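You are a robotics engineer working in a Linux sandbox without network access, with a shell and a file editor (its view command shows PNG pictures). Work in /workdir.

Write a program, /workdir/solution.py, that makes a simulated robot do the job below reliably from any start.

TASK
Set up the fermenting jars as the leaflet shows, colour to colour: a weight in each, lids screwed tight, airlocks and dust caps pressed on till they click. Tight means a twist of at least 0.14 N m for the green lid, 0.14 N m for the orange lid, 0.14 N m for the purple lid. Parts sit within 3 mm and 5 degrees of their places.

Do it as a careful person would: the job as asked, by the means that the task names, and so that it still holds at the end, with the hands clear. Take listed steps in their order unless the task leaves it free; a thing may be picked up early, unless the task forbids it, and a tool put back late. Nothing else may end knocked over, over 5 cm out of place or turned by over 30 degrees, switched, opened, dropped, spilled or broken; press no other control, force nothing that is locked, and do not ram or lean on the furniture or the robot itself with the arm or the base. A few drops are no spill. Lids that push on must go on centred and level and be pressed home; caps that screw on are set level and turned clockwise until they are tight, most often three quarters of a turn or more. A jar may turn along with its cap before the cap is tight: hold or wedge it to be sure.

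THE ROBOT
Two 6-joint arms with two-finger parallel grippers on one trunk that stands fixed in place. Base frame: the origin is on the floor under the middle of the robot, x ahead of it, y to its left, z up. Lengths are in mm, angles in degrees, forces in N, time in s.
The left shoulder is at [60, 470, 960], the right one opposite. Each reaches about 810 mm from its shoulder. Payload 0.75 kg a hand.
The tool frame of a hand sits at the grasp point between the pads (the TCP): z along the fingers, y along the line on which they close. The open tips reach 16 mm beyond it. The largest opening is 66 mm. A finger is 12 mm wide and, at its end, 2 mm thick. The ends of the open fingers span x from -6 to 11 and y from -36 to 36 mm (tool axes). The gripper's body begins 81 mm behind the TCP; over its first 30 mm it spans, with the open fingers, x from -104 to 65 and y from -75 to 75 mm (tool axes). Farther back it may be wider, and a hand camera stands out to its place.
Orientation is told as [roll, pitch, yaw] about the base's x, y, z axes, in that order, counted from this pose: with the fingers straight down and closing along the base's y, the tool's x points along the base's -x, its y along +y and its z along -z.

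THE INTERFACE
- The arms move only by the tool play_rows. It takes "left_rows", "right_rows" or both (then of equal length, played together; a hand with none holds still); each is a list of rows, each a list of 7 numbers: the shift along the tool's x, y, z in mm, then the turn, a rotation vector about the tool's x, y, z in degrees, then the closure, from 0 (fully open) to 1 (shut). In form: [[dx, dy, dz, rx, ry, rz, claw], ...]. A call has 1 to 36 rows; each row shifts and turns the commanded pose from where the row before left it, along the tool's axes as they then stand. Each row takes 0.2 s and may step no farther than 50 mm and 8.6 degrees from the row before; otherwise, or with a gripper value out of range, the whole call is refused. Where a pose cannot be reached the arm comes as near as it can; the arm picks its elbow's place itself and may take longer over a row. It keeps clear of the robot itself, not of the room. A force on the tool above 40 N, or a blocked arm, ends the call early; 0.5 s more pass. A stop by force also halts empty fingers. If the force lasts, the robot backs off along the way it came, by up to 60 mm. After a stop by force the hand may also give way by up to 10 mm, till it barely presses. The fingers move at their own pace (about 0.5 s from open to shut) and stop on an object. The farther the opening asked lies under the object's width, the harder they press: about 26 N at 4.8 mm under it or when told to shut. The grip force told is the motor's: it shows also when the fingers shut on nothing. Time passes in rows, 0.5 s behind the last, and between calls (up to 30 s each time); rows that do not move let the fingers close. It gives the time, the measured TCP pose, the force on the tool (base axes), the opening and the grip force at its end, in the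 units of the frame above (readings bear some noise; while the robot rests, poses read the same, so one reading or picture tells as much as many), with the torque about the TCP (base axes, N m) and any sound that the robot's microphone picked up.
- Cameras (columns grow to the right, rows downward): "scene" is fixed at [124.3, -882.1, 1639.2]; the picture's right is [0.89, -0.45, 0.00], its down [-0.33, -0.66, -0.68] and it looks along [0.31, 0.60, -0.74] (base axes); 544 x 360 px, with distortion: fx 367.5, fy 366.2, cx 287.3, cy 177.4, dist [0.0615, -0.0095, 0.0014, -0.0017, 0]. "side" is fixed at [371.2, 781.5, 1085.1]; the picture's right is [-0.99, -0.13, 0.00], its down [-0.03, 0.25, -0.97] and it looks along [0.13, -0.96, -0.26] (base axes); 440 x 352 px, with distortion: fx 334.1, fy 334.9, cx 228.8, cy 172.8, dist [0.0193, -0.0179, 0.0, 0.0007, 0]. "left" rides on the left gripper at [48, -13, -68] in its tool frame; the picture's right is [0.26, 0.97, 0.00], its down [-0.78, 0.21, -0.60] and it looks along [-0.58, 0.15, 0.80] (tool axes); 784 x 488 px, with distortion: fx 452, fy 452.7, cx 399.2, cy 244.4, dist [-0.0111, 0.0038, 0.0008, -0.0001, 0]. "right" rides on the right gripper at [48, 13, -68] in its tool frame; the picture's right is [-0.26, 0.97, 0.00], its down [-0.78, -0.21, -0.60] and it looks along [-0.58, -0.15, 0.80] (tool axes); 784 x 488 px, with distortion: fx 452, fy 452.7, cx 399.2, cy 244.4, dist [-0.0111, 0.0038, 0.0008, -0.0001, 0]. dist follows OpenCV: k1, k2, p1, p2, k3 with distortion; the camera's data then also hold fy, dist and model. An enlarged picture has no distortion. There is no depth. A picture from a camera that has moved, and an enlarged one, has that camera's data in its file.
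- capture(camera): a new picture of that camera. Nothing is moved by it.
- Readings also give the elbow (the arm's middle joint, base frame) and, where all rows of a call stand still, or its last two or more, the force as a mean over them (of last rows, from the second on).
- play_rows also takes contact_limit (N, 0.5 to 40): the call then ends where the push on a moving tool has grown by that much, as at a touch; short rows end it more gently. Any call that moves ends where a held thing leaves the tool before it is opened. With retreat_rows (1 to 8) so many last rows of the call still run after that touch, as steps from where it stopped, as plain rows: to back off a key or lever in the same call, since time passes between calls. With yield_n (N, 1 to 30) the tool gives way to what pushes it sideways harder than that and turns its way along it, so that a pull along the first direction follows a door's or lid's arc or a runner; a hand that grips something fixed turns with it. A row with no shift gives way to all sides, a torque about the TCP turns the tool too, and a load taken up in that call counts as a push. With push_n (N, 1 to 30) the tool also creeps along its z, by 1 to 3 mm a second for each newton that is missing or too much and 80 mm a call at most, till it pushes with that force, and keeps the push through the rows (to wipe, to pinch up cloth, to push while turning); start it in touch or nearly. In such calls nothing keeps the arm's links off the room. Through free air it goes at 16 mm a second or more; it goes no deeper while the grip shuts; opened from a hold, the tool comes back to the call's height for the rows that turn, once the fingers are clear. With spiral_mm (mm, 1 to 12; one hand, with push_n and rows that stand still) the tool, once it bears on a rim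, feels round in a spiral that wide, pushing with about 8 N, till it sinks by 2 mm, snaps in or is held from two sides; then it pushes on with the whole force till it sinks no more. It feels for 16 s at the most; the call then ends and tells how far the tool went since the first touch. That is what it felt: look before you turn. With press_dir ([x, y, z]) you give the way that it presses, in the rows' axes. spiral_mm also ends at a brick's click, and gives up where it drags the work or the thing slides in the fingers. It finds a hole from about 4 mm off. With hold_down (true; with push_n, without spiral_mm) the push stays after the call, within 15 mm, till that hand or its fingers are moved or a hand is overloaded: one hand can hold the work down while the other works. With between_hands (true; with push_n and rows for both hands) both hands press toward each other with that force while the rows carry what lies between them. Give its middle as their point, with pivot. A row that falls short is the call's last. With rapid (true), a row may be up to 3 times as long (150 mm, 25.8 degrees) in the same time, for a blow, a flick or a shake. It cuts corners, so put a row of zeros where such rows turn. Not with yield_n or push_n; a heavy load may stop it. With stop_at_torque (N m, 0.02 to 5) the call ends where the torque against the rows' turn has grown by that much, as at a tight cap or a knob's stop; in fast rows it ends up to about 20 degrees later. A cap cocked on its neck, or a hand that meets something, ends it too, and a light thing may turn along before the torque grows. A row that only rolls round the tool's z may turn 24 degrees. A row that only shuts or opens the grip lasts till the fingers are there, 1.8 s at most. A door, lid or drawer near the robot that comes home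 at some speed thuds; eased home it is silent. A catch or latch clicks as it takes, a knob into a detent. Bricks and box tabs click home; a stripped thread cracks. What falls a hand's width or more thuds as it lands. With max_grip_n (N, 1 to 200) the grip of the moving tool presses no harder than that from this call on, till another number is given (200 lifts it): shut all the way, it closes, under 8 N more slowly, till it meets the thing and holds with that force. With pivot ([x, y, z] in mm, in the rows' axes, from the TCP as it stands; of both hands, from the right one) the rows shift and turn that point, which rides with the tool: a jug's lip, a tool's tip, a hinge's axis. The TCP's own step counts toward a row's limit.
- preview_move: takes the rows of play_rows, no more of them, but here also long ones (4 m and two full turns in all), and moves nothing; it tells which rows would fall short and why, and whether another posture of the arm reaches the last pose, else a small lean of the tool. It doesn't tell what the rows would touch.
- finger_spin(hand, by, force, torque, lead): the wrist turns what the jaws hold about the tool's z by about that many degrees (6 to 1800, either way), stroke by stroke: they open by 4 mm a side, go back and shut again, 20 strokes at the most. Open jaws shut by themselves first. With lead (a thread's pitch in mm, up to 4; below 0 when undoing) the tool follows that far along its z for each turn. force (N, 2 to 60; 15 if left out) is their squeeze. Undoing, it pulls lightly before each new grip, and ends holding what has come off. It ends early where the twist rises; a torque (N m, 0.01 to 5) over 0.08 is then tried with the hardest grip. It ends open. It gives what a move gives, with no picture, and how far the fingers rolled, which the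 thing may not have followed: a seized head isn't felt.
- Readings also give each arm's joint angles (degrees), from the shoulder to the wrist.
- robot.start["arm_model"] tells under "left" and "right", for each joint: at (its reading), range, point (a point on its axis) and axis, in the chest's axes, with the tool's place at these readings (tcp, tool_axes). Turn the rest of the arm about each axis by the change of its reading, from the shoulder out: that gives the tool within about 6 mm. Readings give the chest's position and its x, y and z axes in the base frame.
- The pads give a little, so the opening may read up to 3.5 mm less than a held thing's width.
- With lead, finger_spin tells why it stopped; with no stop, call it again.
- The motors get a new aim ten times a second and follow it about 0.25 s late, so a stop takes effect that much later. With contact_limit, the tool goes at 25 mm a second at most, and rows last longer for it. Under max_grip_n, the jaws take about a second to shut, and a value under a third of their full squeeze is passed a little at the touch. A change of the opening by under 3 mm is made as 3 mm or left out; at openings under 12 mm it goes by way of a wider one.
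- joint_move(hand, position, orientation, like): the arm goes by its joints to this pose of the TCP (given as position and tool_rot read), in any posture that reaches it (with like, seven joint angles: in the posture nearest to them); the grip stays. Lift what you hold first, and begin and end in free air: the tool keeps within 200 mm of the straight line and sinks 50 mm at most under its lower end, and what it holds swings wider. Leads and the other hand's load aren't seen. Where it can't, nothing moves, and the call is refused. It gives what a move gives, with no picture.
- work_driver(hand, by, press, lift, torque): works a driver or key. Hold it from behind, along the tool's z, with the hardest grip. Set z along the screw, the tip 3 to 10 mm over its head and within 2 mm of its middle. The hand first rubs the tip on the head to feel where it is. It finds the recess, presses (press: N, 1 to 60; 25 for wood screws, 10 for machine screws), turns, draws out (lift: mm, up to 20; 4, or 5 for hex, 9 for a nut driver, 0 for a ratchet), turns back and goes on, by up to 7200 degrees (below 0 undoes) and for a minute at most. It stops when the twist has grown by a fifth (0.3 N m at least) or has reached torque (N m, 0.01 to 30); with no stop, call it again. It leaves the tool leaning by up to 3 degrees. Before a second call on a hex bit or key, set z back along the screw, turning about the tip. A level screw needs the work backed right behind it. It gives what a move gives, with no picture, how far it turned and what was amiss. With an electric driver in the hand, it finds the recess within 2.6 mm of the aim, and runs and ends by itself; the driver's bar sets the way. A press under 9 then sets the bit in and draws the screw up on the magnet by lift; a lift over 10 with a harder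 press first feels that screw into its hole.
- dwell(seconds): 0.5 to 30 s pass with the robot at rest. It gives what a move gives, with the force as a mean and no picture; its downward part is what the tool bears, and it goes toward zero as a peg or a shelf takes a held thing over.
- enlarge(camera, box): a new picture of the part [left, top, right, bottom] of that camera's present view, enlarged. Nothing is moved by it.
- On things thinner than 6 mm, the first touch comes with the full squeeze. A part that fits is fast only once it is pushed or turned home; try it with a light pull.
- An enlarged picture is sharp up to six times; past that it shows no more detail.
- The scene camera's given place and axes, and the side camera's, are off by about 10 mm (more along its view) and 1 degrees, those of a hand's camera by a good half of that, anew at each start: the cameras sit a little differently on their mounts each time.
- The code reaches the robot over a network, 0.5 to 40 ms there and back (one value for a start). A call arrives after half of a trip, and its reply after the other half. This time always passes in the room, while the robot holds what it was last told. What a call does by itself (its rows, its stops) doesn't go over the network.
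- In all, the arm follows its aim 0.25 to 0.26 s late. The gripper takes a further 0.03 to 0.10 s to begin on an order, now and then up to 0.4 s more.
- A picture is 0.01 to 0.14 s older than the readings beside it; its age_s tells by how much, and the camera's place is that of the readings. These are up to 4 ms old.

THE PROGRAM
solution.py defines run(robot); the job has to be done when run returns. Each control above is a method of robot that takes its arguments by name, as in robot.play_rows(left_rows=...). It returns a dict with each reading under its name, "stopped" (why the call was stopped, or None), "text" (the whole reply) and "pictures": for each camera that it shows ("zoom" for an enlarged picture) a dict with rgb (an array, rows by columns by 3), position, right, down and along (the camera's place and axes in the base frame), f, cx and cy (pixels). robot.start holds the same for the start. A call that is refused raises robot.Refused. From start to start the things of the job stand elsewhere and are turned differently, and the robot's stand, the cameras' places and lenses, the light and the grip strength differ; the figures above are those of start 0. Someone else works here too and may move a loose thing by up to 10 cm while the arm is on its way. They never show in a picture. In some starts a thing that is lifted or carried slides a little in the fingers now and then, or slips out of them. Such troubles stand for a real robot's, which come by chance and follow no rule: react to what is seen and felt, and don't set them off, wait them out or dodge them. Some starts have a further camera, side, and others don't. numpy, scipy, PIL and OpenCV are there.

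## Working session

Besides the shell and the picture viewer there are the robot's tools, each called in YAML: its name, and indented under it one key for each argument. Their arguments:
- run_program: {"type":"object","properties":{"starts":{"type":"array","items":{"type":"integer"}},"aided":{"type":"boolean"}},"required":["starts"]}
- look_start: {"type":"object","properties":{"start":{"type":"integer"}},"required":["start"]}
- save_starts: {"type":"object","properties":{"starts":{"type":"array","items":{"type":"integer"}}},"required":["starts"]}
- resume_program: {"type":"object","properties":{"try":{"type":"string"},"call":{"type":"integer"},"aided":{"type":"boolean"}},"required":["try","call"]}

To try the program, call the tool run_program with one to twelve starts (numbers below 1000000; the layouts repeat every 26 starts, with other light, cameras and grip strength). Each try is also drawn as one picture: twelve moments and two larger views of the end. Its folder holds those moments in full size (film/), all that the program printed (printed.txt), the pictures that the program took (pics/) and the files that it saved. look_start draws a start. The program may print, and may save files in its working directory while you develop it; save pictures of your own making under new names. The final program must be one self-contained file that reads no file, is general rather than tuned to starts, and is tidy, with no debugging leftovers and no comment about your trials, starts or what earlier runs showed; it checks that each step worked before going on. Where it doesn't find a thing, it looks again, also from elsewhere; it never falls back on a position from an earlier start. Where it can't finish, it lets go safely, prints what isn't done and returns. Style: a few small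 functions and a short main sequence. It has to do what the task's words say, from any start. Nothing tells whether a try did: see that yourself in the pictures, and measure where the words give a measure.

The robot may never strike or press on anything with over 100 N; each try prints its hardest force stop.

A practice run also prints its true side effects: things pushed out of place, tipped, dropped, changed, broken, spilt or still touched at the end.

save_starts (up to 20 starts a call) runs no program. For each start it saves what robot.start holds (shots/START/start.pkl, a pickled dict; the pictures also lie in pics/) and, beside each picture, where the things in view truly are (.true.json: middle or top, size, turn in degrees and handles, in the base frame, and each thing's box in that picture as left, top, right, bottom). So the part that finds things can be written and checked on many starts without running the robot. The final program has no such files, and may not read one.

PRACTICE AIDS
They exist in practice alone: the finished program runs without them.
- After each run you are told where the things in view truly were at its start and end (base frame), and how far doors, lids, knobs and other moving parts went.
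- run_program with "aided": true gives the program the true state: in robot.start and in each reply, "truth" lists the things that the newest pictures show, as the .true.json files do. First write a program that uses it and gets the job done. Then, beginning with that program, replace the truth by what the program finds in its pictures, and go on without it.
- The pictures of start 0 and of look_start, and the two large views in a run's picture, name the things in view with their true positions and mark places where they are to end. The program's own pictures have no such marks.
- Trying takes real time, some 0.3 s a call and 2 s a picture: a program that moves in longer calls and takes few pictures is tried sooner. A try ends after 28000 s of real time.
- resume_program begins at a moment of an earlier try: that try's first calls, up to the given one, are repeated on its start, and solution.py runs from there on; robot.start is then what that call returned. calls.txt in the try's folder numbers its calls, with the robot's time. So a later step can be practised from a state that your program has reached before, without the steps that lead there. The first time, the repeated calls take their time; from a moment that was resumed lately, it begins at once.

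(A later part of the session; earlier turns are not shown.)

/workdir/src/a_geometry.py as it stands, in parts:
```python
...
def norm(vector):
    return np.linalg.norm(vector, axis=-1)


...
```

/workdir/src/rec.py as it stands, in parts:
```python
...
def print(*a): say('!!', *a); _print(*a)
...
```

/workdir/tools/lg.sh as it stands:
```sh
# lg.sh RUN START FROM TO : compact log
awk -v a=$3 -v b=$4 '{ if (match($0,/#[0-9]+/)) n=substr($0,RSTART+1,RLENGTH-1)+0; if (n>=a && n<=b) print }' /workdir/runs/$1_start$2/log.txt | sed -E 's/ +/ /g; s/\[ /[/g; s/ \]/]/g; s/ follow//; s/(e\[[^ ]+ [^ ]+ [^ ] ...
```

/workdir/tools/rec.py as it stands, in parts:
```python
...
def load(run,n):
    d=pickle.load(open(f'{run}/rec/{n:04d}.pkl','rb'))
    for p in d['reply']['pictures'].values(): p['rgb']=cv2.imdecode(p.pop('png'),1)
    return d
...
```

```bash
cd /workdir && grep -n '^==\|^!!' runs/024_start55/log.txt | tail -12 | cut -c1-120; grep -n 'SEE\|HELD' runs/024_start55/log.txt | tail -32 | sed -E 's/ +/ /g' | cut -c1-190
```

```text
313:== fit_one lid call 380 t722 real1217
362:== fit_one airlock call 436 t835 real1400
381:== fit_one airlock call 457 t878 real1465
400:== fit_one airlock call 478 t915 real1519
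420:== fit_one dust cap call 501 t955 real1579
441:== fit_one dust cap call 527 t1009 real1650
507:!! fit_one: the orange dust cap doesn't go in
583:!! fit_one: the orange dust cap doesn't go in
659:!! fit_one: the orange dust cap doesn't go in
739:!! fit_one: the orange dust cap doesn't go in
749:!! Not done: orange dust cap, green dust cap, holder back in its place
750:== withdraw  call 862 t1501 real2427
451: #542 SEE orange dust cap q1.00 at[480.2 48.3 740. ] d[-0.9 -1.7 -0. ] ERR[ 1. -0.9 -0. ] tilt0 
456: #548 HELD orange dust cap q1.00/0.97/0.38 d[ 0.4 -0.6 0. 0.6 0.3 0. ] ERR[ 1.4 -0.4 -0.1] tilt0 | target ERR[ 2. 2.5 -0.1] tilt0
472: #564 HELD orange dust cap q1.00/0.97/0.38 d[ 0. -0. -0. 0. 0. -0.] ERR[ 1.7 -0.2 0.2] tilt1 | target ERR[ 2. 3.5 -0.1] tilt0
489: #581 HELD orange dust cap q1.00/0.97/0.35 d[-0. 0. 0. -0. 0. -0.] ERR[ 1.3 -0.6 0.5] tilt1 | target ERR[ 2. 3.5 -0.1] tilt0
510: #603 HELD orange dust cap q1.00/1.00/0.38 d[-0. 0. -0.1 -0.2 0. 0. ] ERR[ 1.3 -1.7 0.4] tilt0 | target ERR[ 2. 3.5 -0.1] tilt0
519: #613 SEE orange airlock q0.67 at[373.3 -72.5 856.9] d[0. 0. 0.] ERR[ 2. 3.5 -0.1] tilt0 NOT SEEN
521: #616 SEE orange airlock q0.54 at[373.3 -72.5 856.9] d[0. 0. 0.] ERR[ 2. 3.5 -0.1] tilt0 NOT SEEN
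523: #619 SEE orange airlock q0.66 at[373.3 -72.5 856.9] d[0. 0. 0.] ERR[ 2. 3.5 -0.1] tilt0 NOT SEEN
525: #622 SEE holder q1.00 at[371.5 -75.3 739.1] d[-0. 0.3 -0.3] ERR[ 1.2 0.7 -0.9] tilt0 yaw0.4 
527: #625 SEE orange dust cap q1.00 at[479.5 49.8 740. ] d[-0.4 0.2 0. ] ERR[ 0.3 -1.4 0. ] tilt0 
533: #632 HELD orange dust cap q1.00/1.00/0.09 d[ 0.6 -1. -0. 0.3 0.2 -0. ] ERR[ 2.1 -0.6 0.4] tilt0 | target ERR[ 2. 3.8 -0.4] tilt0
549: #648 HELD orange dust cap q1.00/1.00/0.33 d[ 0. -0. -0. -0. -0. -0.] ERR[ 1.2 -0.4 -0.1] tilt1 | target ERR[ 2. 4.8 -0.4] tilt0
567: #666 HELD orange dust cap q1.00/1.00/0.34 d[-0. 0. 0. 0. 0. -0.] ERR[ 1.3 -0.6 -0.1] tilt1 | target ERR[ 1. 4.8 -0.4] tilt0
586: #686 HELD orange dust cap q1.00/1.00/0.37 d[-0. 0. -0.1 -0.2 0. 0. ] ERR[ 1.3 -1.1 0.5] tilt0 | target ERR[ 2. 4.8 -0.4] tilt0
594: #695 SEE orange airlock q0.67 at[373.3 -72.2 856.6] d[0. 0. 0.] ERR[ 2. 4.8 -0.4] tilt0 NOT SEEN
596: #698 SEE orange airlock q0.63 at[373.3 -72.2 856.6] d[0. 0. 0.] ERR[ 2. 4.8 -0.4] tilt0 NOT SEEN
598: #701 SEE orange airlock q0.66 at[373.3 -72.2 856.6] d[0. 0. 0.] ERR[ 2. 4.8 -0.4] tilt0 NOT SEEN
600: #704 SEE holder q1.00 at[371.8 -75.9 739. ] d[ 0.3 -0.6 -0.1] ERR[ 0.5 0. -1. ] tilt0 yaw0.3 
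602: #707 SEE orange dust cap q1.00 at[480. 49.9 739.9] d[-0.2 0. -0.1] ERR[ 0.8 -1.2 -0.1] tilt0 
607: #713 HELD orange dust cap q1.00/0.97/0.06 d[ 0.8 -1.3 0.8 0.3 0.2 -0. ] ERR[ 2.2 -0.3 0.5] tilt1 | target ERR[ 2.3 4.1 -0.5] tilt0
624: #730 HELD orange dust cap q1.00/0.97/0.35 d[ 0. -0. 0. 0. 0. -0.] ERR[ 2.1 -0.3 0.3] tilt1 | target ERR[ 1.3 4.1 -0.5] tilt0
642: #748 HELD orange dust cap q1.00/0.97/0.38 d[-0. 0.1 0. 0.2 0.1 0. ] ERR[ 1.3 -0.4 0.7] tilt1 | target ERR[ 1.3 4.1 -0.5] tilt0
662: #769 HELD orange dust cap q1.00/1.00/0.97 d[-0. 0. -0.1 -0.2 0.1 0. ] ERR[ 1.2 -1.5 -0.6] tilt0 | target ERR[ 1.3 5.1 -0.5] tilt0
670: #778 SEE orange airlock q0.67 at[373.6 -72.9 856.5] d[0. 0. 0.] ERR[ 1.3 5.1 -0.5] tilt0 NOT SEEN
672: #781 SEE orange airlock q0.60 at[373.6 -72.9 856.5] d[0. 0. 0.] ERR[ 1.3 5.1 -0.5] tilt0 NOT SEEN
674: #784 SEE orange airlock q0.66 at[373.6 -72.9 856.5] d[0. 0. 0.] ERR[ 1.3 5.1 -0.5] tilt0 NOT SEEN
676: #787 SEE holder q1.00 at[372.1 -75.9 739. ] d[ 0.3 0. -0. ] ERR[ 0.8 1.1 -1. ] tilt0 yaw0.4 
678: #790 SEE orange dust cap q1.00 at[481.3 49.7 739.9] d[ 0. -0.1 -0.1] ERR[ 1.1 -1.5 -0.1] tilt0 
683: #796 HELD orange dust cap q1.00/0.97/0.35 d[ 0.2 -0.3 0.2 0.5 0.3 -0. ] ERR[ 2. -0.3 0.6] tilt0 | target ERR[ 1.6 5.1 -0.5] tilt0
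701: #814 HELD orange dust cap q1.00/1.00/0.38 d[-0. 0. 0. 0. 0. -0.] ERR[1.6 0. 0.2] tilt1 | target ERR[ 1.6 5.1 -0.5] tilt0
718: #831 HELD orange dust cap q1.00/1.00/0.38 d[-0. 0. -0. 0. 0. 0.] ERR[ 2.3 -0.9 -0.1] tilt1 | target ERR[ 1.6 5.1 -0.5] tilt0
742: #856 HELD orange dust cap q1.00/1.00/0.37 d[-0. 0.1 -0.1 0.2 0. -0. ] ERR[ 1.2 -1.7 -0.3] tilt1 | target ERR[ 1.6 5.1 -0.5] tilt0
```

```bash
cd /workdir && bash tools/lg.sh 024 55 440 566 150 | grep -v ' grip ' | head -100; cat tools/see.py tools/fits.py tools/refit.py
```

```text
 #440 849s r p[687.6 -397.8 848.8] e[1.3 -0.2 -0.8] n19 F2 Mz0.06 g47.9 
 #442 SEE green airlock q0.83 at[707.7 -402.9 747.7] d[-0.3 0.1 1.6] ERR[-0.1 0.6 1.7] 
 #443 853s r p[705.4 -402.3 799.1] e[0.9 -0.2 -0.] n9 F2 Mz-0.1 g47.9 
 #445 857s r p[705.7 -403.1 842.8] e[1.3 -1 3.7] n8 F-3 Mz-0.06 g30.6 
 #446 864s r p[367.7 16.4 937.7] e[-0.7 0 -2.7] n27 F1 Mz0.01 g30.6 
 #448 HELD green airlock q0.80/0.77/0.15 d[0.8 1.8 -0.8 0.6 -0.6 0.] ERR[-1.1 -0.3 0.5] tilt1 | target ERR[0 0.3 0.]
 #449 866s r p[368.7 16 926.6] e[-0.4 -0.5 -0.5] n2 F2 Mz-0.02 g30.6 
 #450 868s r p[369.1 16.4 912.8] e[0 -0.2 -1.3] n5 F2 Mz-0.02 g30.6 
 #451 869s r p[369.1 16.5 910.7] e[0 0.1 1.6] n1 f[0 0 -1.] F4 Mz0.02 g30.6 
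 #452 870s r p[369.2 16.6 910.6] e[0.1 0.2 1.5] n1 f[0 0 -6.] F7 Mz0.01 g30.6 
 #453 872s r p[369.2 16.7 910.4] e[0.1 0.3 1.3] n1 f[0 0 -11.] F12 Mz0.01 g30.6 
 #454 873s r p[368.5 16.3 909.2] e[-0.5 -0.2 0.1] n1 f[0 0 -16.] F17 Mz0.1 g30.6 ['heard: snap']
 #455 874s r p[368.3 16.2 909.6] e[-0.2 -0.1 0.4] n1 F-2 Mz0.03 g30.6 
 #457 878s r p[358.2 0.6 960.8] e[0 -0.4 -1.1] n7 F1 Mz0.03 g47.6 
== fit_one airlock call 457 t878 real1465
 #458 880s r p[354 -98.5 931.6] e[-0.1 -0.6 -0.9] n8 F-1 Mz0.04 g65.6 
 #460 SEE orange lid q0.98 at[370.7 -75.8 843.2] d[-0.3 0.6 -0.] ERR[-0.6 0.2 0.2] 
 #461 887s r p[661.4 -465.4 850.1] e[-0.1 -1.4 0.3] n21 F2 Mz0.02 g47.6 
 #463 SEE orange airlock q0.91 at[684.4 -463.8 747.9] d[0.5 -0.1 1.5] ERR[-0.5 -0.2 1.9] 
 #464 890s r p[681.4 -464 799.1] e[0.4 -0.2 -0.2] n9 F2 Mz-0.04 g47.6 
 #466 894s r p[681.4 -463.8 838.] e[0.4 0 -1.3] n8 F-5 Mz0.01 g28.6 
 #467 901s r p[368.3 -77.9 940.4] e[-0.3 0.6 -0.2] n29 F3 Mz0.07 g28.6 
 #469 HELD orange airlock q0.93/0.90/0.30 d[0.2 0.7 -1 0.3 -0.6 0.] ERR[-1.2 -0.2 0.1] | target ERR[-0.6 0.2 0.2]
 #470 904s r p[369.4 -79.4 926.3] e[-0.1 -1.1 -1.] n2 F2 Mz0.12 g28.6 
 #471 906s r p[369.5 -78.2 914.5] e[0 0.1 0.1] n5 F3 Mz0.07 g28.6 
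 #472 907s r p[370.1 -77.6 910.8] e[0.6 0.5 1.5] n2 f[0 0 -1.] F6 Mz0.01 g28.6 
 #473 908s r p[369.9 -77.6 910.7] e[0.4 0.6 1.4] n1 f[0 0 -6.] F8 Mz-0.07 g28.6 
 #474 909s r p[369.9 -77.8 910.4] e[0.4 0.4 1.1] n1 f[0 0 -11.] F14 Mz0.04 g28.6 
 #475 910s r p[369.9 -77.9 909.1] e[0.4 0.3 -0.2] n1 f[0 0 -16.] F18 Mz-0.09 g28.6 ['heard: snap']
 #476 912s r p[370 -77.9 909.8] e[0.1 0 0.7] n1 F0 Mz-0.09 g28.6 
 #478 915s r p[359.6 -92.9 961.3] e[1 -0.3 -0.5] n7 F-4 Mz0.01 g47.6 
== fit_one airlock call 478 t915 real1519
 #479 918s r p[340.3 -197.7 925.4] e[0.1 0.8 -0.7] n9 F-1 Mz0.11 g65.6 
 #481 SEE purple lid q1.00 at[368.4 -170.3 843.2] d[-0.5 0.4 0.3] ERR[-0.1 -0.3 0.2] 
 #482 924s r p[692.9 -351.1 837.2] e[0.2 -0.9 0.7] n19 F1 Mz0.02 g47.6 
 #484 SEE purple airlock q0.91 at[732.5 -342.8 746.9] d[0.5 0 0.7] ERR[-0.2 -0.3 0.9] 
 #485 926s r p[697.8 -348.9 850.4] e[-0.6 0.1 0.8] n1 F2 Mz0.0 g47.6 
 #487 930s r p[727.6 -343.2 798.8] e[-0.1 0.4 1.2] n11 F3 Mz-0.01 g47.6 
 #489 934s r p[727.2 -344 837.3] e[-0.5 -0.4 -0.3] n7 F-4 Mz0.09 g29.9 
 #490 942s r p[364.7 -173.5 939.9] e[-0.2 0.3 0.1] n33 F3 Mz0.0 g29.9 
 #492 HELD purple airlock q0.87/0.24/0.18 d[1.7 2.1 -0.3 0.2 -0.5 0.] ERR[-0.3 -0.7 0.4] tilt1 | target ERR[-0.1 -0.3 0.2]
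 #493 944s r p[364.7 -173.2 926.3] e[-0.7 0.5 -0.4] n2 F2 Mz-0.03 g29.9 
 #494 946s r p[365.7 -173.5 913.4] e[0.4 0.1 -0.3] n5 F4 Mz0.04 g29.9 
 #495 947s r p[365.9 -173.6 910.1] e[0.2 -0.1 1.4] n1 f[0 0 -1.] F5 Mz0.03 g29.9 
 #496 948s r p[365.6 -173.4 909.9] e[-0.1 0.1 1.1] n1 f[0 0 -6.] F9 Mz-0.02 g29.9 
 #497 949s r p[365.7 -173.4 909.6] e[0 0.1 0.9] n1 f[0 0 -11.] F13 Mz0.03 g29.9 
 #498 950s r p[365.7 -173.2 908.4] e[0 0.3 -0.3] n1 f[0 0 -16.] F19 Mz0.05 g29.9 ['heard: snap']
 #499 952s r p[365.8 -172.8 909.2] e[0.1 0.4 0.8] n1 F0 Mz-0.02 g29.9 
 #501 955s r p[344.8 -194.2 960.5] e[0.1 -0.3 -0.9] n8 F-1 Mz-0.02 g47.9 
== fit_one dust cap call 501 t955 real1579
 #502 961s r p[329.8 -450.7 1000.5] e[-0.2 -0.7 0.5] n16 F-3 Mz-0.08 g47.9 
 #504 966s l p[303.2 -80.5 952.7] e[-1.6 0 0.4] n17 F2 Mz0.03 g66.0 
 #506 SEE purple airlock q0.84 at[372.1 -170.2 856.8] d[3.2 -0.7 -0.2] ERR[3.6 -0.2 -0.2] 
 #508 978s l p[477.4 162.7 786.8] e[1.7 1.2 -0.3] n35 F4 Mz-0.04 g58.1 
 #510 SEE purple dust cap q1.00 at[476.6 123.7 740.7] d[0.7 -2.7 0.7] ERR[0.5 -2.4 0.7] 
 #511 982s l p[477.2 130.6 759.2] e[0.7 -0.2 -0.6] n8 F4 Mz-0.07 g58.1 
 #513 986s l p[475.7 130.5 799.5] e[-0.9 -0.3 -0.3] n8 F-6 Mz0.07 g37.4 
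 #515 994s l p[368.4 -165.4 965.6] e[0.4 -0.9 -0.3] n31 F0 Mz-0.06 g37.4 
 #517 HELD purple dust cap q0.76/0.76/0.28 d[0.4 -0.3 -0.1 -0.1 -0.2 0.] ERR[2.7 -0.2 0.1] | target ERR[3.6 -0.2 -0.2]
 #518 997s l p[370 -164.1 950.3] e[2 0.7 -0.9] n2 F3 Mz-0.05 g37.4 
 #519 998s l p[368 -164.5 952.6] e[0 0.3 1.4] n1 F-1 Mz0.11 g37.4 
 #520 1000s l p[368.5 -165.1 938.3] e[0.5 -0.3 0.1] n5 F3 Mz-0.03 g37.4 
 #521 1001s l p[368.6 -166 935.3] e[0.1 -0.8 1.1] n1 f[0 0 -1.] F5 Mz-0.06 g37.4 
 #522 1002s l p[368.2 -165.5 935.] e[-0.4 -0.4 0.8] n1 f[0 0 -6.] F7 Mz-0.03 g37.4 
 #523 1003s l p[368 -165.3 934.8] e[-0.5 -0.2 0.6] n1 f[0 0 -11.] F10 Mz0.06 g37.4 
 #524 1004s l p[367.3 -165.1 933.8] e[-1.2 0 -0.4] n1 f[0 0 -16.] F14 Mz-0.05 g37.4 ['heard: snap']
 #525 1006s l p[367.5 -164.7 934.3] e[0.2 0.3 0.5] n1 F-3 Mz-0.02 g37.4 
 #527 1009s l p[351.5 -143.4 963.5] e[0.4 -0.5 0.2] n5 F0 Mz0.0 g58.5 
== fit_one dust cap call 527 t1009 real1650
 #528 1013s l p[360.2 -49.7 950.4] e[2.3 1.9 -2.8] n10 F0 Mz0.03 g65.6 
 #530 SEE orange airlock q0.63 at[371.5 -75.4 857.] d[0 0 0.] ERR[0.1 -0.4 0.] NOT SEEN
 #531 1016s l p[360.4 -57.3 956.5] e[-0.8 0.1 1.2] n4 F-3 Mz-0.11 g65.6 
 #533 SEE orange airlock q0.60 at[371.5 -75.4 857.] d[0 0 0.] ERR[0.1 -0.4 0.] NOT SEEN
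 #534 1019s l p[350.7 -41.5 947.] e[-1 -0.8 -0.3] n9 F0 Mz0.07 g65.6 
 #536 SEE orange airlock q0.66 at[371.5 -75.4 857.] d[0 0 0.] ERR[0.1 -0.4 0.] NOT SEEN
 #537 1022s l p[292.8 55.7 997.7] e[-1 -0.2 0.3] n6 F1 Mz0.09 g65.6 
 #539 SEE holder q1.00 at[371.6 -75.6 739.5] d[1.9 2.9 -0.1] ERR[1.2 0.4 -0.5] yaw0.4 
 #540 1029s l p[482.8 63.1 789.2] e[0.5 -0.4 -0.2] n19 F3 Mz0.03 g58.5 
 #542 SEE orange dust cap q1.00 at[480.2 48.3 740.] d[-0.9 -1.7 -0.] ERR[1 -0.9 -0.] 
 #543 1032s l p[480.6 51.4 761.5] e[0.1 -0.3 0.1] n5 F3 Mz-0.15 g58.5 
 #545 1036s l p[477.8 53.5 796.] e[-2.7 1.8 -5.3] n8 F-4 Mz-0.01 g37.7 
 #546 1042s l p[370.7 -70.5 966.7] e[-0.9 -0.9 -1.6] n22 F2 Mz-0.12 g37.7 
 #548 HELD orange dust cap q1.00/0.97/0.38 d[0.4 -0.6 0 0.6 0.3 0.] ERR[1.4 -0.4 -0.1] | target ERR[2 2.5 -0.1]
 #549 1045s l p[372.3 -69.4 953.7] e[0.5 0.5 -0.3] n2 F0 Mz0.1 g37.7 
 #550 1047s l p[372.5 -72.2 950.1] e[0.7 -2.3 9.2] n5 F6 Mz-0.09 g37.7 
 #551 1048s l p[371.6 -70.2 957.2] e[-0.2 -0.3 1.3] n1 F-3 Mz0.01 g37.7 
 #552 1049s l p[371.2 -71.1 952.6] e[0.2 -0.6 -1.3] n1 F2 Mz-0.1 g37.7 
 #553 1051s l p[372.1 -72.9 949.8] e[1.1 -2.3 8.8] n4 F7 Mz-0.1 g37.7 
 #554 1052s l p[371.1 -70.5 956.3] e[0.1 0.1 0.3] n1 F-3 Mz0.08 g37.7 
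 #555 1053s l p[372 -68.2 953.] e[0 0.1 -0.9] n1 F1 Mz0.07 g37.7 
 #556 1055s l p[373.5 -69.8 950.2] e[1.6 -1.5 9.2] n5 F6 Mz-0.09 g37.7 
 #557 1056s l p[371.3 -68.7 956.4] e[-0.6 -0.4 0.5] n1 F-3 Mz0.08 g37.7 
 #558 1058s l p[373.3 -71.9 954.6] e[0.5 -0.7 0.6] n1 F-2 Mz-0.03 g37.7 
 #559 1060s l p[373.7 -72.6 950.3] e[0.9 -1.3 9.3] n5 F4 Mz-0.03 g37.7 
 #560 1061s l p[373.9 -70.8 956.8] e[1.1 0.5 0.8] n1 F-2 Mz-0.04 g37.7 
 #561 1062s l p[371 -69.4 952.3] e[1 0.1 -1.7] n1 F1 Mz-0.1 g37.7 
 #562 1064s l p[371.4 -70.5 949.9] e[1.4 -0.9 9.] n4 F5 Mz-0.1 g37.7 
 #563 1065s l p[370.5 -69.5 956.2] e[0.6 0 0.3] n1 F-2 Mz-0.12 g37.7 
 #564 HELD orange dust cap q1.00/0.97/0.38 d[0 0 0 0 0 -0.] ERR[1.7 -0.2 0.2] tilt1 | target ERR[2 3.5 -0.1]
 #565 1066s l p[375 -69.3 955.3] e[1.5 -0.6 1.3] n1 F-1 Mz0.12 g37.7 
# table of all looks: quality and error by kind
import sys,re,glob,numpy as np,collections
T=collections.defaultdict(list)
for f in sorted(glob.glob(f'runs/{sys.argv[1]}*/log.txt')):
    st=f.split('/')[1].split('start')[1]; step=''
    for l in open(f):
        if l.startswith('=='): step=l.split()[2] if 'fit_one' in l else l.split()[1][:5]
        m=re.match(r' #(\d+) (SEE|HELD) (.*?) q([\d.]+) ',l)
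        if m:
            name=m[3]; kind='weight' if name.startswith('weight') else name.split()[-1]
            at=re.search(r'at\[(.*?)\]',l); z=float(at[1].split()[2]) if at else 0
            e=re.search(r'ERR\[(.*?)\]',l); e=np.array(e[1].split(),float) if e else np.zeros(3)
            place='held' if m[2]=='HELD' else 'table' if z<743 or (kind=='airlock' and z<750) else 'fitted'
            T[kind,place,step if place=='fitted' else ''].append((st,int(m[1]),name.split()[-2][0] if kind in('jar','lid','airlock') else name[0],float(m[4]),e))
for k,v in T.items():
    q=np.array([x[3] for x in v]); e=np.array([x[4] for x in v]); ok=q>.7
    print(k,len(v),f'q med {np.median(q):.2f}','rms',np.sqrt((e[ok]**2).mean(0)).round(1) if ok.any() else '','| BAD:',' '.join(f'{x[0]}#{x[1]}{x[2]}:{x[3]:.2f}'+(f'/{np.linalg.norm(x[4]):.0f}mm' if np.linalg.norm(x[4])>2.5 else '') for x in v if x[3]<.78 or np.linalg.norm(x[4])>2.5))
# python3 tools/fits.py 021 12#141 1#167 ... : draws the fit of the thing named in the log at these captures
import sys; sys.path.insert(0,'/workdir/tools')
from offl import *
import re
def case(prefix,key):
    st,n=key.split('#'); run=f'runs/{prefix}_start{st}'
    l=next(l for l in open(run+'/log.txt') if re.match(rf' #{n} (SEE|HELD)',l)); m=re.match(r' #(\d+) (SEE|HELD) (.*?) q([\d.]+) ',l)
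    b,arm,v=scene(run,int(n)); t=next(t for t in [b.holder]+b.parts if str(t)==m[3])
    return b,arm,v,t,m[2]
def truth_pose(v,t):
    food={'green':'cabbage','orange':'carrot','purple':'beetroot'}
    name={HOLDER:'jar holder',WEIGHT:'pickle weight',JAR:f'{food.get(t.colour)} jar'}.get(t.kind,str(t))
    c=[x for x in v.truth or [] if x['name']==name]
    if not c: return None
    x=min(c,key=lambda x:norm(np.array(x['centre'])-t.at)); return inv(v.G)@upright(np.array(x['centre'])-UP*t.kind.height/2,x['yaw'])
if __name__=='__main__':
    ims=[]
    for key in sys.argv[2:]:
        full=key.endswith('f'); b,arm,v,t,how=case(sys.argv[1],key.rstrip('f'))
        m=v.fit(t,t.pose,IN_HAND,reaches=(12,8,5,3,2)) if how=='HELD' else v.fit(t,t.pose,STANDING,b.known)
        im=cv2.resize(v.raw,(392,244),interpolation=cv2.INTER_AREA) if full else show_fit(v,t,m); cv2.putText(im,key,(300,14),0,0.45,(255,255,0),1); ims.append(im)
    save(ims,4)
# refits recorded looks: python3 tools/refit.py 021 regex-of-category
import sys; sys.path.insert(0,'/workdir/tools')
from fits import *
import collections
def cases(prefix,want):
    for f in sorted(glob.glob(f'runs/{prefix}*/log.txt')):
        pre,st=f.split('/')[1].split('_start'); step=''
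        for l in open(f):
            if l.startswith('=='): step=l.split()[2] if 'fit_one' in l else l.split()[1][:5]
            m=re.match(r' #(\d+) (SEE|HELD) (.*?) q([\d.]+) ',l)
            if not m: continue
            name=m[3]; kind='weight' if name.startswith('weight') else name.split()[-1]
            at=re.search(r'at\[(.*?)\]',l); z=float(at[1].split()[2]) if at else 0
            place='held' if m[2]=='HELD' else 'table' if z<743 or (kind=='airlock' and z<750) else 'fitted'
            cat=f"{kind} {place} {step if place=='fitted' else ''}"
            if re.search(want,cat): yield cat,pre,f'{st}#{m[1]}'
def main(prefix,want,jit=2.0):
    T=collections.defaultdict(list); rng=np.random.default_rng(0)
    for cat,pre,key in cases(prefix,want):
        b,arm,v,t,how=case(pre,key); P=truth_pose(v,t)
        if P is None or norm(P[:3,3]-t.at)>20: continue
        if how=='HELD': m=v.fit(t,t.pose@frame([jit*rng.normal(),0,jit*rng.normal()/2]),IN_HAND,reaches=(12,8,5,3,2))
        else:
            g=shifted(frame(P[:3,3],t.pose[:3,:3]),[*(jit*rng.normal(size=2)),0]); m=v.fit(t,g,STANDING,b.known)
        e=apply(m.pose,UP*t.kind.height/2)-apply(P,UP*t.kind.height/2)
        T[cat].append((key,t.colour[0],m.quality,e,v.visible(t,t.pose,b.known if how!='HELD' else ())[1],np.degrees(np.arccos(min(1,m.pose[2,2])))))
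    for k,v in T.items():
        q=np.array([x[2] for x in v]); e=np.array([x[3] for x in v]); ok=q>GOOD
        print(k,len(v),f'q med {np.median(q):.2f} vis {np.median([x[4] for x in v]):.2f} tilt {np.median([x[5] for x in v]):.1f}','mean',e[ok].mean(0).round(1),'rms',np.sqrt((e[ok]**2).mean(0)).round(1),'| BAD:',' '.join(f'{x[0]}{x[1]}:{x[2]:.2f}'+(f'/{norm(x[3]):.0f}mm' if norm(x[3])>2.2 else '') for x in v if x[2]<.75 or norm(x[3])>2.2))
if __name__=='__main__': main(*sys.argv[1:3])
```

```bash
cd /workdir && rm -f tmp/s.png && python3 tools/fits.py 024 55#530 55#533 55#536 55#506 55#530f 55#536f 55#548 55#548f && python3 tools/see.py 024
```

```text
Traceback (most recent call last):
  File "/workdir/tools/fits.py", line 19, in <module>
    full=key.endswith('f'); b,arm,v,t,how=case(sys.argv[1],key.rstrip('f'))
                                          ~~~~^^^^^^^^^^^^^^^^^^^^^^^^^^^^^
  File "/workdir/tools/fits.py", line 8, in case
    b,arm,v=scene(run,int(n)); t=next(t for t in [b.holder]+b.parts if str(t)==m[3])
                                 ~~~~^^^^^^^^^^^^^^^^^^^^^^^^^^^^^^^^^^^^^^^^^^^^^^^
  File "/workdir/tools/fits.py", line 8, in <genexpr>
    b,arm,v=scene(run,int(n)); t=next(t for t in [b.holder]+b.parts if str(t)==m[3])
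                                                                               ~^^^
TypeError: 'NoneType' object is not subscriptable
```

View /workdir/tmp/s.png

```text
The path /workdir/tmp/s.png does not exist. Please provide a valid path.
```

```bash
cd /workdir && sed -i "s/m=re.match(r' #(\\\\d+) (SEE|HELD) (.\*?) q(\[\\\\d.\]+) ',l)/m=re.match(r' #(\\\\d+) (SEE|HELD) (.*?) q([\\\\d.]+)[ \/]',l)/" tools/fits.py tools/see.py tools/refit.py && grep -c '\[ /\]' tools/fits.py tools/see.py tools/refit.py; rm -f tmp/s.png && python3 tools/fits.py 024 55#530 55#533 55#536 55#506 55#530f 55#536f 55#548 55#548f && python3 tools/see.py 024
```

```text
tools/fits.py:1
tools/see.py:1
tools/refit.py:1
('weight', 'table', '') 47 q med 0.97 rms [0.8 0.6 0.4] | BAD: 61#218w:0.74 74#380w:0.77
('weight', 'held', '') 47 q med 1.00 rms [0.5 0.6 0.9] | BAD: 61#63w:0.64/3mm 63#212w:0.74/3mm 69#213w:0.62/3mm
('cap', 'table', '') 54 q med 1.00 rms [0.6 1.  0.4] | BAD: 55#510p:1.00/3mm 61#562g:0.62 76#580g:0.00/90mm 76#583g:0.00/90mm 76#586g:0.00/90mm
('cap', 'held', '') 62 q med 0.97 rms [1.1 0.7 0.6] | BAD: 55#517p:0.76/3mm 57#488p:0.45 61#517p:0.67/3mm 61#573g:0.64 63#542p:0.45 63#595g:0.76 65#518p:0.71 67#517p:0.62 67#578g:0.74 69#517p:0.76 71#559g:0.65 71#581p:0.68 72#517p:0.70 72#565g:0.70 74#76o:0.74 74#695p:0.44 76#538p:0.68 76#598g:0.76
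('holder', 'table', '') 128 q med 1.00 rms [0.6 0.7 0.6] | BAD: 55#173h:1.00/3mm 60#122h:0.15/15mm 60#125h:0.15/15mm 60#128h:0.14/15mm 60#233h:0.19/15mm 60#236h:0.11/15mm 60#239h:0.16/15mm 60#344h:0.18/15mm 60#347h:0.11/15mm 60#350h:0.16/15mm 60#455h:0.14/15mm 60#458h:0.13/15mm 60#461h:0.16/15mm 69#106h:0.11/30mm 69#109h:0.08/30mm
('jar', 'table', '') 36 q med 0.94 rms [0.7 0.8 0.4] | BAD: 63#132p:0.09/57mm 67#130p:0.77
('jar', 'held', '') 39 q med 0.88 rms [0.8 0.7 0.9] | BAD: 74#158g:0.10/32mm 74#189g:0.15/30mm 74#217g:0.11/30mm 74#252g:0.19/30mm 74#283g:0.10/29mm 74#314g:0.18/29mm
('jar', 'fitted', 'jar') 33 q med 0.91 rms [0.8 0.9 0.8] | BAD: 55#149p:0.93/3mm 69#199g:0.77
('jar', 'fitted', 'weight') 33 q med 0.98 rms [0.9 1.2 0.4] | BAD: 
('weight', 'fitted', 'weight') 35 q med 1.00 rms [0.5 0.4 1.1] | BAD: 55#216w:0.58 65#225w:0.74 69#241w:0.70
('jar', 'fitted', 'lid') 33 q med 1.00 rms [0.9 1.1 0.4] | BAD: 
('lid', 'table', '') 40 q med 1.00 rms [0.6 0.5 0.4] | BAD: 65#72p:0.00/89mm 65#75p:0.00/89mm 65#78p:0.00/89mm
('lid', 'held', '') 37 q med 0.98 rms [0.4 0.4 0.4] | BAD: 
('lid', 'fitted', 'lid') 33 q med 1.00 rms [0.4 0.7 0.3] | BAD: 
('lid', 'fitted', 'airlock') 46 q med 0.96 rms [0.6 0.4 0.4] | BAD: 61#436g:0.56 61#481p:0.66 63#464g:0.77 67#426g:0.53 67#456o:0.71 67#477p:0.53 69#431g:0.56 69#479p:0.64 71#417g:0.50 71#464p:0.63 71#499p:0.63 72#433g:0.59 74#607g:0.41 74#634o:0.71 74#655p:0.62
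('airlock', 'table', '') 34 q med 0.91 rms [0.8 0.6 1. ] | BAD: 
('airlock', 'held', '') 35 q med 0.90 rms [1.  0.7 1. ] | BAD: 63#495o:0.93/3mm 65#446g:0.77 69#445g:1.00/4mm 71#514p:1.00/3mm 72#472o:0.75 76#468g:0.77
('airlock', 'fitted', 'dust') 59 q med 0.69 rms [1.  0.5 0.7] | BAD: 55#506p:0.84/4mm 55#530o:0.63 55#533o:0.60 55#536o:0.66 55#613o:0.67/4mm 55#616o:0.54/4mm 55#619o:0.66/4mm 55#695o:0.67/5mm 55#698o:0.63/5mm 55#701o:0.66/5mm 55#778o:0.67/5mm 55#781o:0.60/5mm 55#784o:0.66/5mm 57#504o:0.59 57#507o:0.63 57#510o:0.69 61#529o:0.61 61#532o:0.63 61#559g:0.76 63#559o:0.59/3mm 63#562o:0.62/3mm 63#565o:0.72 63#586g:0.74 65#529o:0.72 67#533o:0.69 67#536o:0.63 67#539o:0.69 69#528o:0.63 69#531o:0.63 69#534o:0.66 71#528o:0.75 72#529o:0.67 72#532o:0.67 74#707o:0.69/3mm 74#710o:0.67/3mm 74#713o:0.66/3mm 76#550o:0.66 76#553o:0.60 76#556o:0.75
```

View /workdir/tmp/s.png

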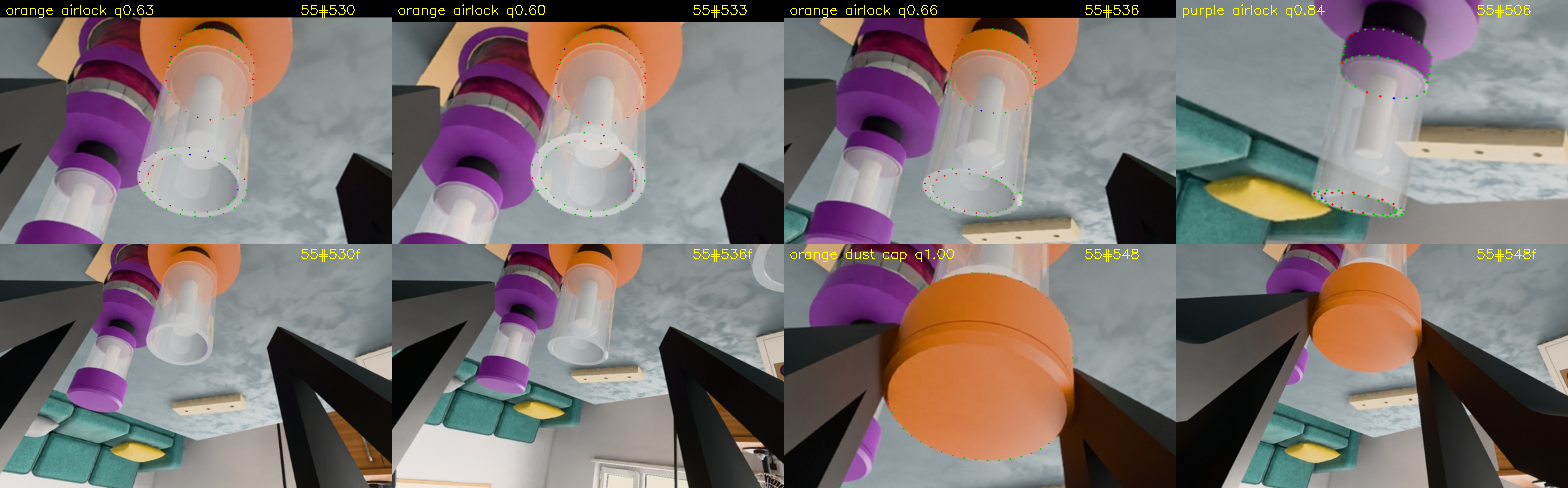

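```bash
cd /workdir && rm -f tmp/s.png && python3 tools/fits.py 024 61#436 67#477 74#607 67#456 57#488 63#542 61#573 74#695 74#158f 74#189f 61#63 69#213; bash tools/lg.sh 024 74 146 215 140 | head -60
```

```text
 #147 SEE holder q0.96 at[367.9 -78.6 739.4] d[-0.1 -0.1 0.2] ERR[-1.1 -0.7 -0.6] yaw-0.2 
 #148 284s l p[510 202.1 869.2] e[-0.3 0.1 0.7] n11 F3 Mz-0.02 g66.1 
 #150 SEE green jar q0.94 at[538.3 165 739.9] d[0 -0.6 -0.1] ERR[-0.1 -0.5 -0.1] 
 #151 286s l p[511.1 200 878.6] e[-0.7 0.5 -1.5] n1 F-6 Mz0.02 g66.1 
 #153 290s l p[534.9 169.6 826.7] e[0.1 0.1 0.6] n12 F2 Mz-0.03 g66.1 
 #154 291s l grip p[535 169.1 826.8] F3 Mz-0.12 g59.4 
 #155 294s l p[535.5 168.5 867.3] e[0.6 -1 1.1] n7 F-8 Mz-0.01 g50.4 
 #156 297s l p[368.2 21.6 874.7] e[1.6 -0.4 1.1] n11 F1 Mz-0.03 g50.4 
 #158 HELD green jar q0.10/0.27/0.25 d[0 0 0 0 0 0.] ERR[2.1 -2.5 31.7] tilt2 | target ERR[-1.1 -0.7 -0.6] yaw-0.2
 #159 299s l p[367.7 18.9 864.3] e[1.3 -2.6 4.1] n2 F4 Mz-0.02 g50.4 
 #160 300s l p[367.6 19.1 864.2] e[1.2 -2.3 4.] n1 F4 Mz0.1 g50.1 
 #161 301s l p[367.8 19.2 864.3] e[1.4 -2.2 4.1] n1 F3 Mz0.03 g50.1 
 #162 302s l p[367.8 19.3 864.3] e[1.4 -2.1 4.1] n1 F4 Mz-0.02 g50.1 
 #163 305s l p[368.4 15.1 864.1] e[2 -6.4 16.9] n7 F13 Mz-0.03 g50.1 
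 #164 306s l p[367.8 21.1 864.5] e[1.4 -0.4 2.3] n1 F-8 Mz0.12 g50.1 
 #165 307s l p[367.7 20.6 864.3] e[2 -0.1 4.1] n1 F4 Mz-0.03 g50.1 
 #166 308s l p[367.6 20.2 864.3] e[1.9 -0.5 4.1] n1 F3 Mz-0.05 g50.1 
 #167 309s l p[367.6 20.1 864.3] e[1.9 -0.6 4.1] n1 F4 Mz-0.02 g50.1 
 #168 310s l p[367.6 20 864.3] e[1.9 -0.7 4.1] n1 F4 Mz-0.01 g50.1 
 #169 313s l p[368.3 16.2 863.8] e[2.7 -4.6 16.6] n7 F16 Mz-0.12 g50.1 
 #170 314s l p[367 19.6 864.3] e[1.3 -1.1 2.1] n1 F-10 Mz0.07 g50.1 
 #171 315s l p[367.4 20.4 864.1] e[0.9 -2.7 3.9] n1 F4 Mz0.05 g50.1 
 #172 316s l p[367.3 20.2 864.1] e[0.7 -2.8 3.9] n1 F2 Mz-0.03 g50.1 
 #173 317s l p[367.4 20.3 864.] e[0.9 -2.7 3.8] n1 F2 Mz0.03 g50.1 
 #174 318s l p[367.1 20.2 864.] e[0.6 -2.8 3.8] n1 F5 Mz0.03 g50.1 
 #175 321s l p[367.8 16.7 863.7] e[1.2 -6.3 16.5] n7 F12 Mz-0.04 g50.1 
 #176 322s l p[368.1 21.4 865.] e[1.5 -1.7 2.7] n1 F-7 Mz0.04 g50.1 
 #177 323s l p[368.9 18.8 864.5] e[1.5 -1.3 4.2] n1 F2 Mz-0.03 g50.1 
 #178 324s l p[369 18.4 864.4] e[1.5 -1.7 4.2] n1 F4 Mz-0.05 g50.1 
 #179 325s l p[369.1 18.3 864.3] e[1.6 -1.8 4.1] n1 F5 Mz-0.03 g50.1 
 #180 326s l p[369.3 18 863.8] e[1.9 -2 3.6] n1 F5 Mz-0.02 g50.1 
 #181 329s l p[369.8 15.8 863.6] e[2.3 -4.3 16.4] n7 F15 Mz-0.1 g50.1 
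 #182 330s l p[367.9 17.9 865.2] e[0.4 -2.1 2.9] n1 F-8 Mz0.07 g50.1 
 #183 331s l p[366.6 19.5 865.5] e[2.1 -2.3 5.2] n1 F-7 Mz0.06 g50.1 
 #184 332s l p[366.7 20.1 864.1] e[2.1 -1.6 3.8] n1 F2 Mz0.01 g50.1 
 #185 333s l p[366.8 20.2 864.1] e[2.3 -1.5 3.9] n1 F4 Mz-0.05 g50.1 
 #186 334s l p[366.9 20.1 864.1] e[2.3 -1.7 3.9] n1 F5 Mz-0.02 g50.1 
 #187 337s l p[368.2 15.1 863.6] e[3.6 -6.6 16.4] n7 F13 Mz-0.05 g50.1 
 #188 338s l p[365.8 21.2 864.1] e[1.3 -0.6 1.8] n1 F-8 Mz0.03 g50.1 
 #189 HELD green jar q0.15/0.19/0.15 d[0 0 0 0 0 0.] ERR[0.9 -3 30.2] tilt2 | target ERR[-1.1 -0.7 -0.6] yaw-0.2
 #190 339s l p[367.2 19.2 863.7] e[-1 -3.3 3.5] n1 F3 Mz0.15 g50.1 
 #191 341s l p[367.6 19.1 863.6] e[-0.5 -3.5 3.3] n1 F5 Mz0.01 g50.1 
 #192 342s l p[367.5 19.1 863.6] e[-0.6 -3.5 3.3] n1 F3 Mz0.06 g50.1 
 #193 343s l p[367.5 19.1 863.6] e[-0.6 -3.5 3.3] n1 F4 Mz0.11 g50.1 
 #194 345s l p[368.8 15.8 863.2] e[0.7 -6.7 15.9] n7 F14 Mz-0.22 g50.1 
 #195 346s l p[367.4 20 864.3] e[-0.7 -2.5 2.1] n1 F-9 Mz0.03 g50.1 
 #196 348s l p[366.8 18.7 863.7] e[0.9 -0.7 3.5] n1 F3 Mz-0.09 g50.1 
 #197 350s l p[368.3 15.2 863.5] e[2.4 -4.2 16.3] n7 F15 Mz-0.13 g50.1 
 #198 351s l p[367.7 17.3 864.] e[1.9 -2.1 1.8] n1 F-9 Mz0.0 g50.1 
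 #199 352s l p[366.4 20.5 865.1] e[1.1 -3 4.9] n1 F-6 Mz-0.09 g50.1 
 #200 353s l p[365.9 21.1 863.8] e[0.6 -2.4 3.5] n1 F4 Mz0.05 g50.1 
 #201 354s l p[366.1 21 863.8] e[0.8 -2.5 3.6] n1 F3 Mz-0.02 g50.1 
 #202 356s l p[366.7 20.8 863.8] e[1.3 -2.7 3.6] n1 F5 Mz0.11 g50.1 
 #203 358s l p[368.5 17.6 862.8] e[3.2 -5.8 15.6] n7 F11 Mz-0.14 g50.1 
 #204 359s l p[366.2 21.7 864.4] e[0.9 -1.8 2.2] n1 F-7 Mz0.01 g50.1 
 #205 360s l p[368.8 17.6 863.2] e[0.2 -3 3.] n1 F2 Mz0.13 g50.1 
 #206 361s l p[369.3 17.6 863.2] e[0.6 -3 3.] n1 F-3 Mz-0.03 g50.1 
 #207 362s l p[369.1 17.9 863.2] e[0.4 -2.7 3.] n1 F0 Mz0.02 g50.1 
 #208 364s l p[369.3 18.2 863.3] e[0.6 -2.4 3.] n1 F-2 Mz0.04 g50.1 
 #209 366s l p[369.9 15.7 862.9] e[1.2 -4.9 15.7] n7 F14 Mz-0.18 g50.1 
```

View /workdir/tmp/s.png

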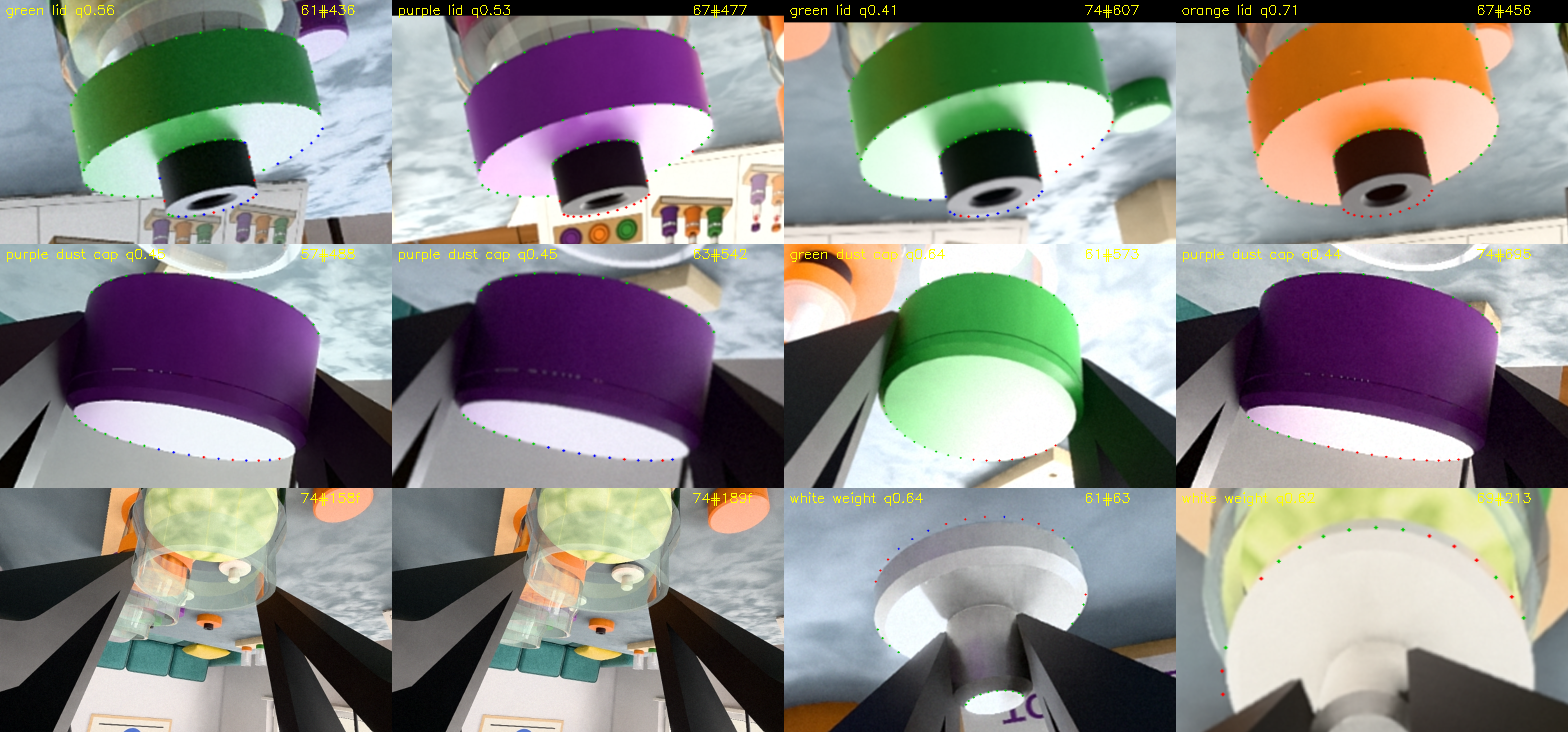

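```bash
cd /workdir && cat > tools/slips.py <<'E'
import sys,glob,pickle,numpy as np,re
# per run: changes of the true height of the held thing relative to the TCP; things moved without a hand
for run in sorted(glob.glob(f'/workdir/runs/{sys.argv[1]}*')):
    last={}; out=[]; rel={}; W=None
    for f in sorted(glob.glob(run+'/rec/0*.pkl')):
        c=pickle.load(open(f,'rb')); r=c['reply']; n=int(f[-8:-4])
        if 'left_position' not in r or not r.get('truth'): continue
        for s in ('left','right'):
            if r[s+'_grasp_force']>10:
                p=np.array(r[s+'_position']); t=min(r['truth'],key=lambda t:np.linalg.norm(np.array(t['centre'])-p)*(3 if 'jar' in t['name'] and rel.get(s,('',))[0]!=t['name'] and p[2]>840 else 1))
                if s in rel: 
                    cand=[x for x in r['truth'] if x['name']==rel[s][0]]
                    if not cand: continue
                    t=min(cand,key=lambda t:np.linalg.norm(np.array(t['centre'])-p))
                d=t['centre'][2]-p[2]
                if s in rel and d-rel[s][1]<-4.5 and np.linalg.norm(np.array(t['centre'])-p)<400: out.append(f"#{n} {t['name']} {d-rel[s][1]:.0f} tilt{t['tilt']} g{r[s+'_finger_gap']:.0f} z{t['foot_top_z'][0]}")
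                rel[s]=(t['name'],d)
            else: rel.pop(s,None)
    print(run.split('/')[-1],'; '.join(out))
E
python3 tools/slips.py '02[134]' | cut -c1-400
```

```text
021_start1 
021_start12 #79 beetroot jar -8 tilt1 g59 z768.0; #98 carrot jar -6 tilt0 g59 z774.0; #163 pickle weight -5 tilt0 g14 z864.0
021_start21 
021_start33 
021_start50 
021_start6 #102 beetroot jar -6 tilt0 g59 z779.0
023_start1 #516 purple dust cap -7 tilt3 g37 z945.0
023_start12 #181 pickle weight -5 tilt0 g14 z873.0; #496 purple dust cap -10 tilt3 g37 z946.0
023_start21 
023_start29 #157 carrot jar -55 tilt0 g0 z740.0
023_start33 #226 pickle weight -6 tilt1 g14 z853.0; #342 orange lid -7 tilt1 g57 z868.0
023_start44 #173 carrot jar -104 tilt90 g0 z732.0
023_start50 #521 purple dust cap -6 tilt0 g38 z961.0
023_start6 #136 beetroot jar -6 tilt1 g60 z783.0
024_start55 #514 purple dust cap -5 tilt0 g37 z947.0
024_start57 
024_start60 
024_start61 
024_start63 #210 pickle weight -6 tilt0 g14 z871.0; #539 purple dust cap -6 tilt1 g38 z982.0
024_start65 
024_start67 
024_start69 #210 pickle weight -6 tilt1 g14 z775.0; #489 purple airlock -7 tilt0 g29 z902.0; #515 purple dust cap -6 tilt0 g37 z946.0
024_start71 
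024_start72 
024_start74 #112 beetroot jar -8 tilt0 g59 z787.0; #155 cabbage jar -32 tilt2 g50 z748.0
024_start76 #535 purple dust cap -7 tilt1 g37 z982.0
```

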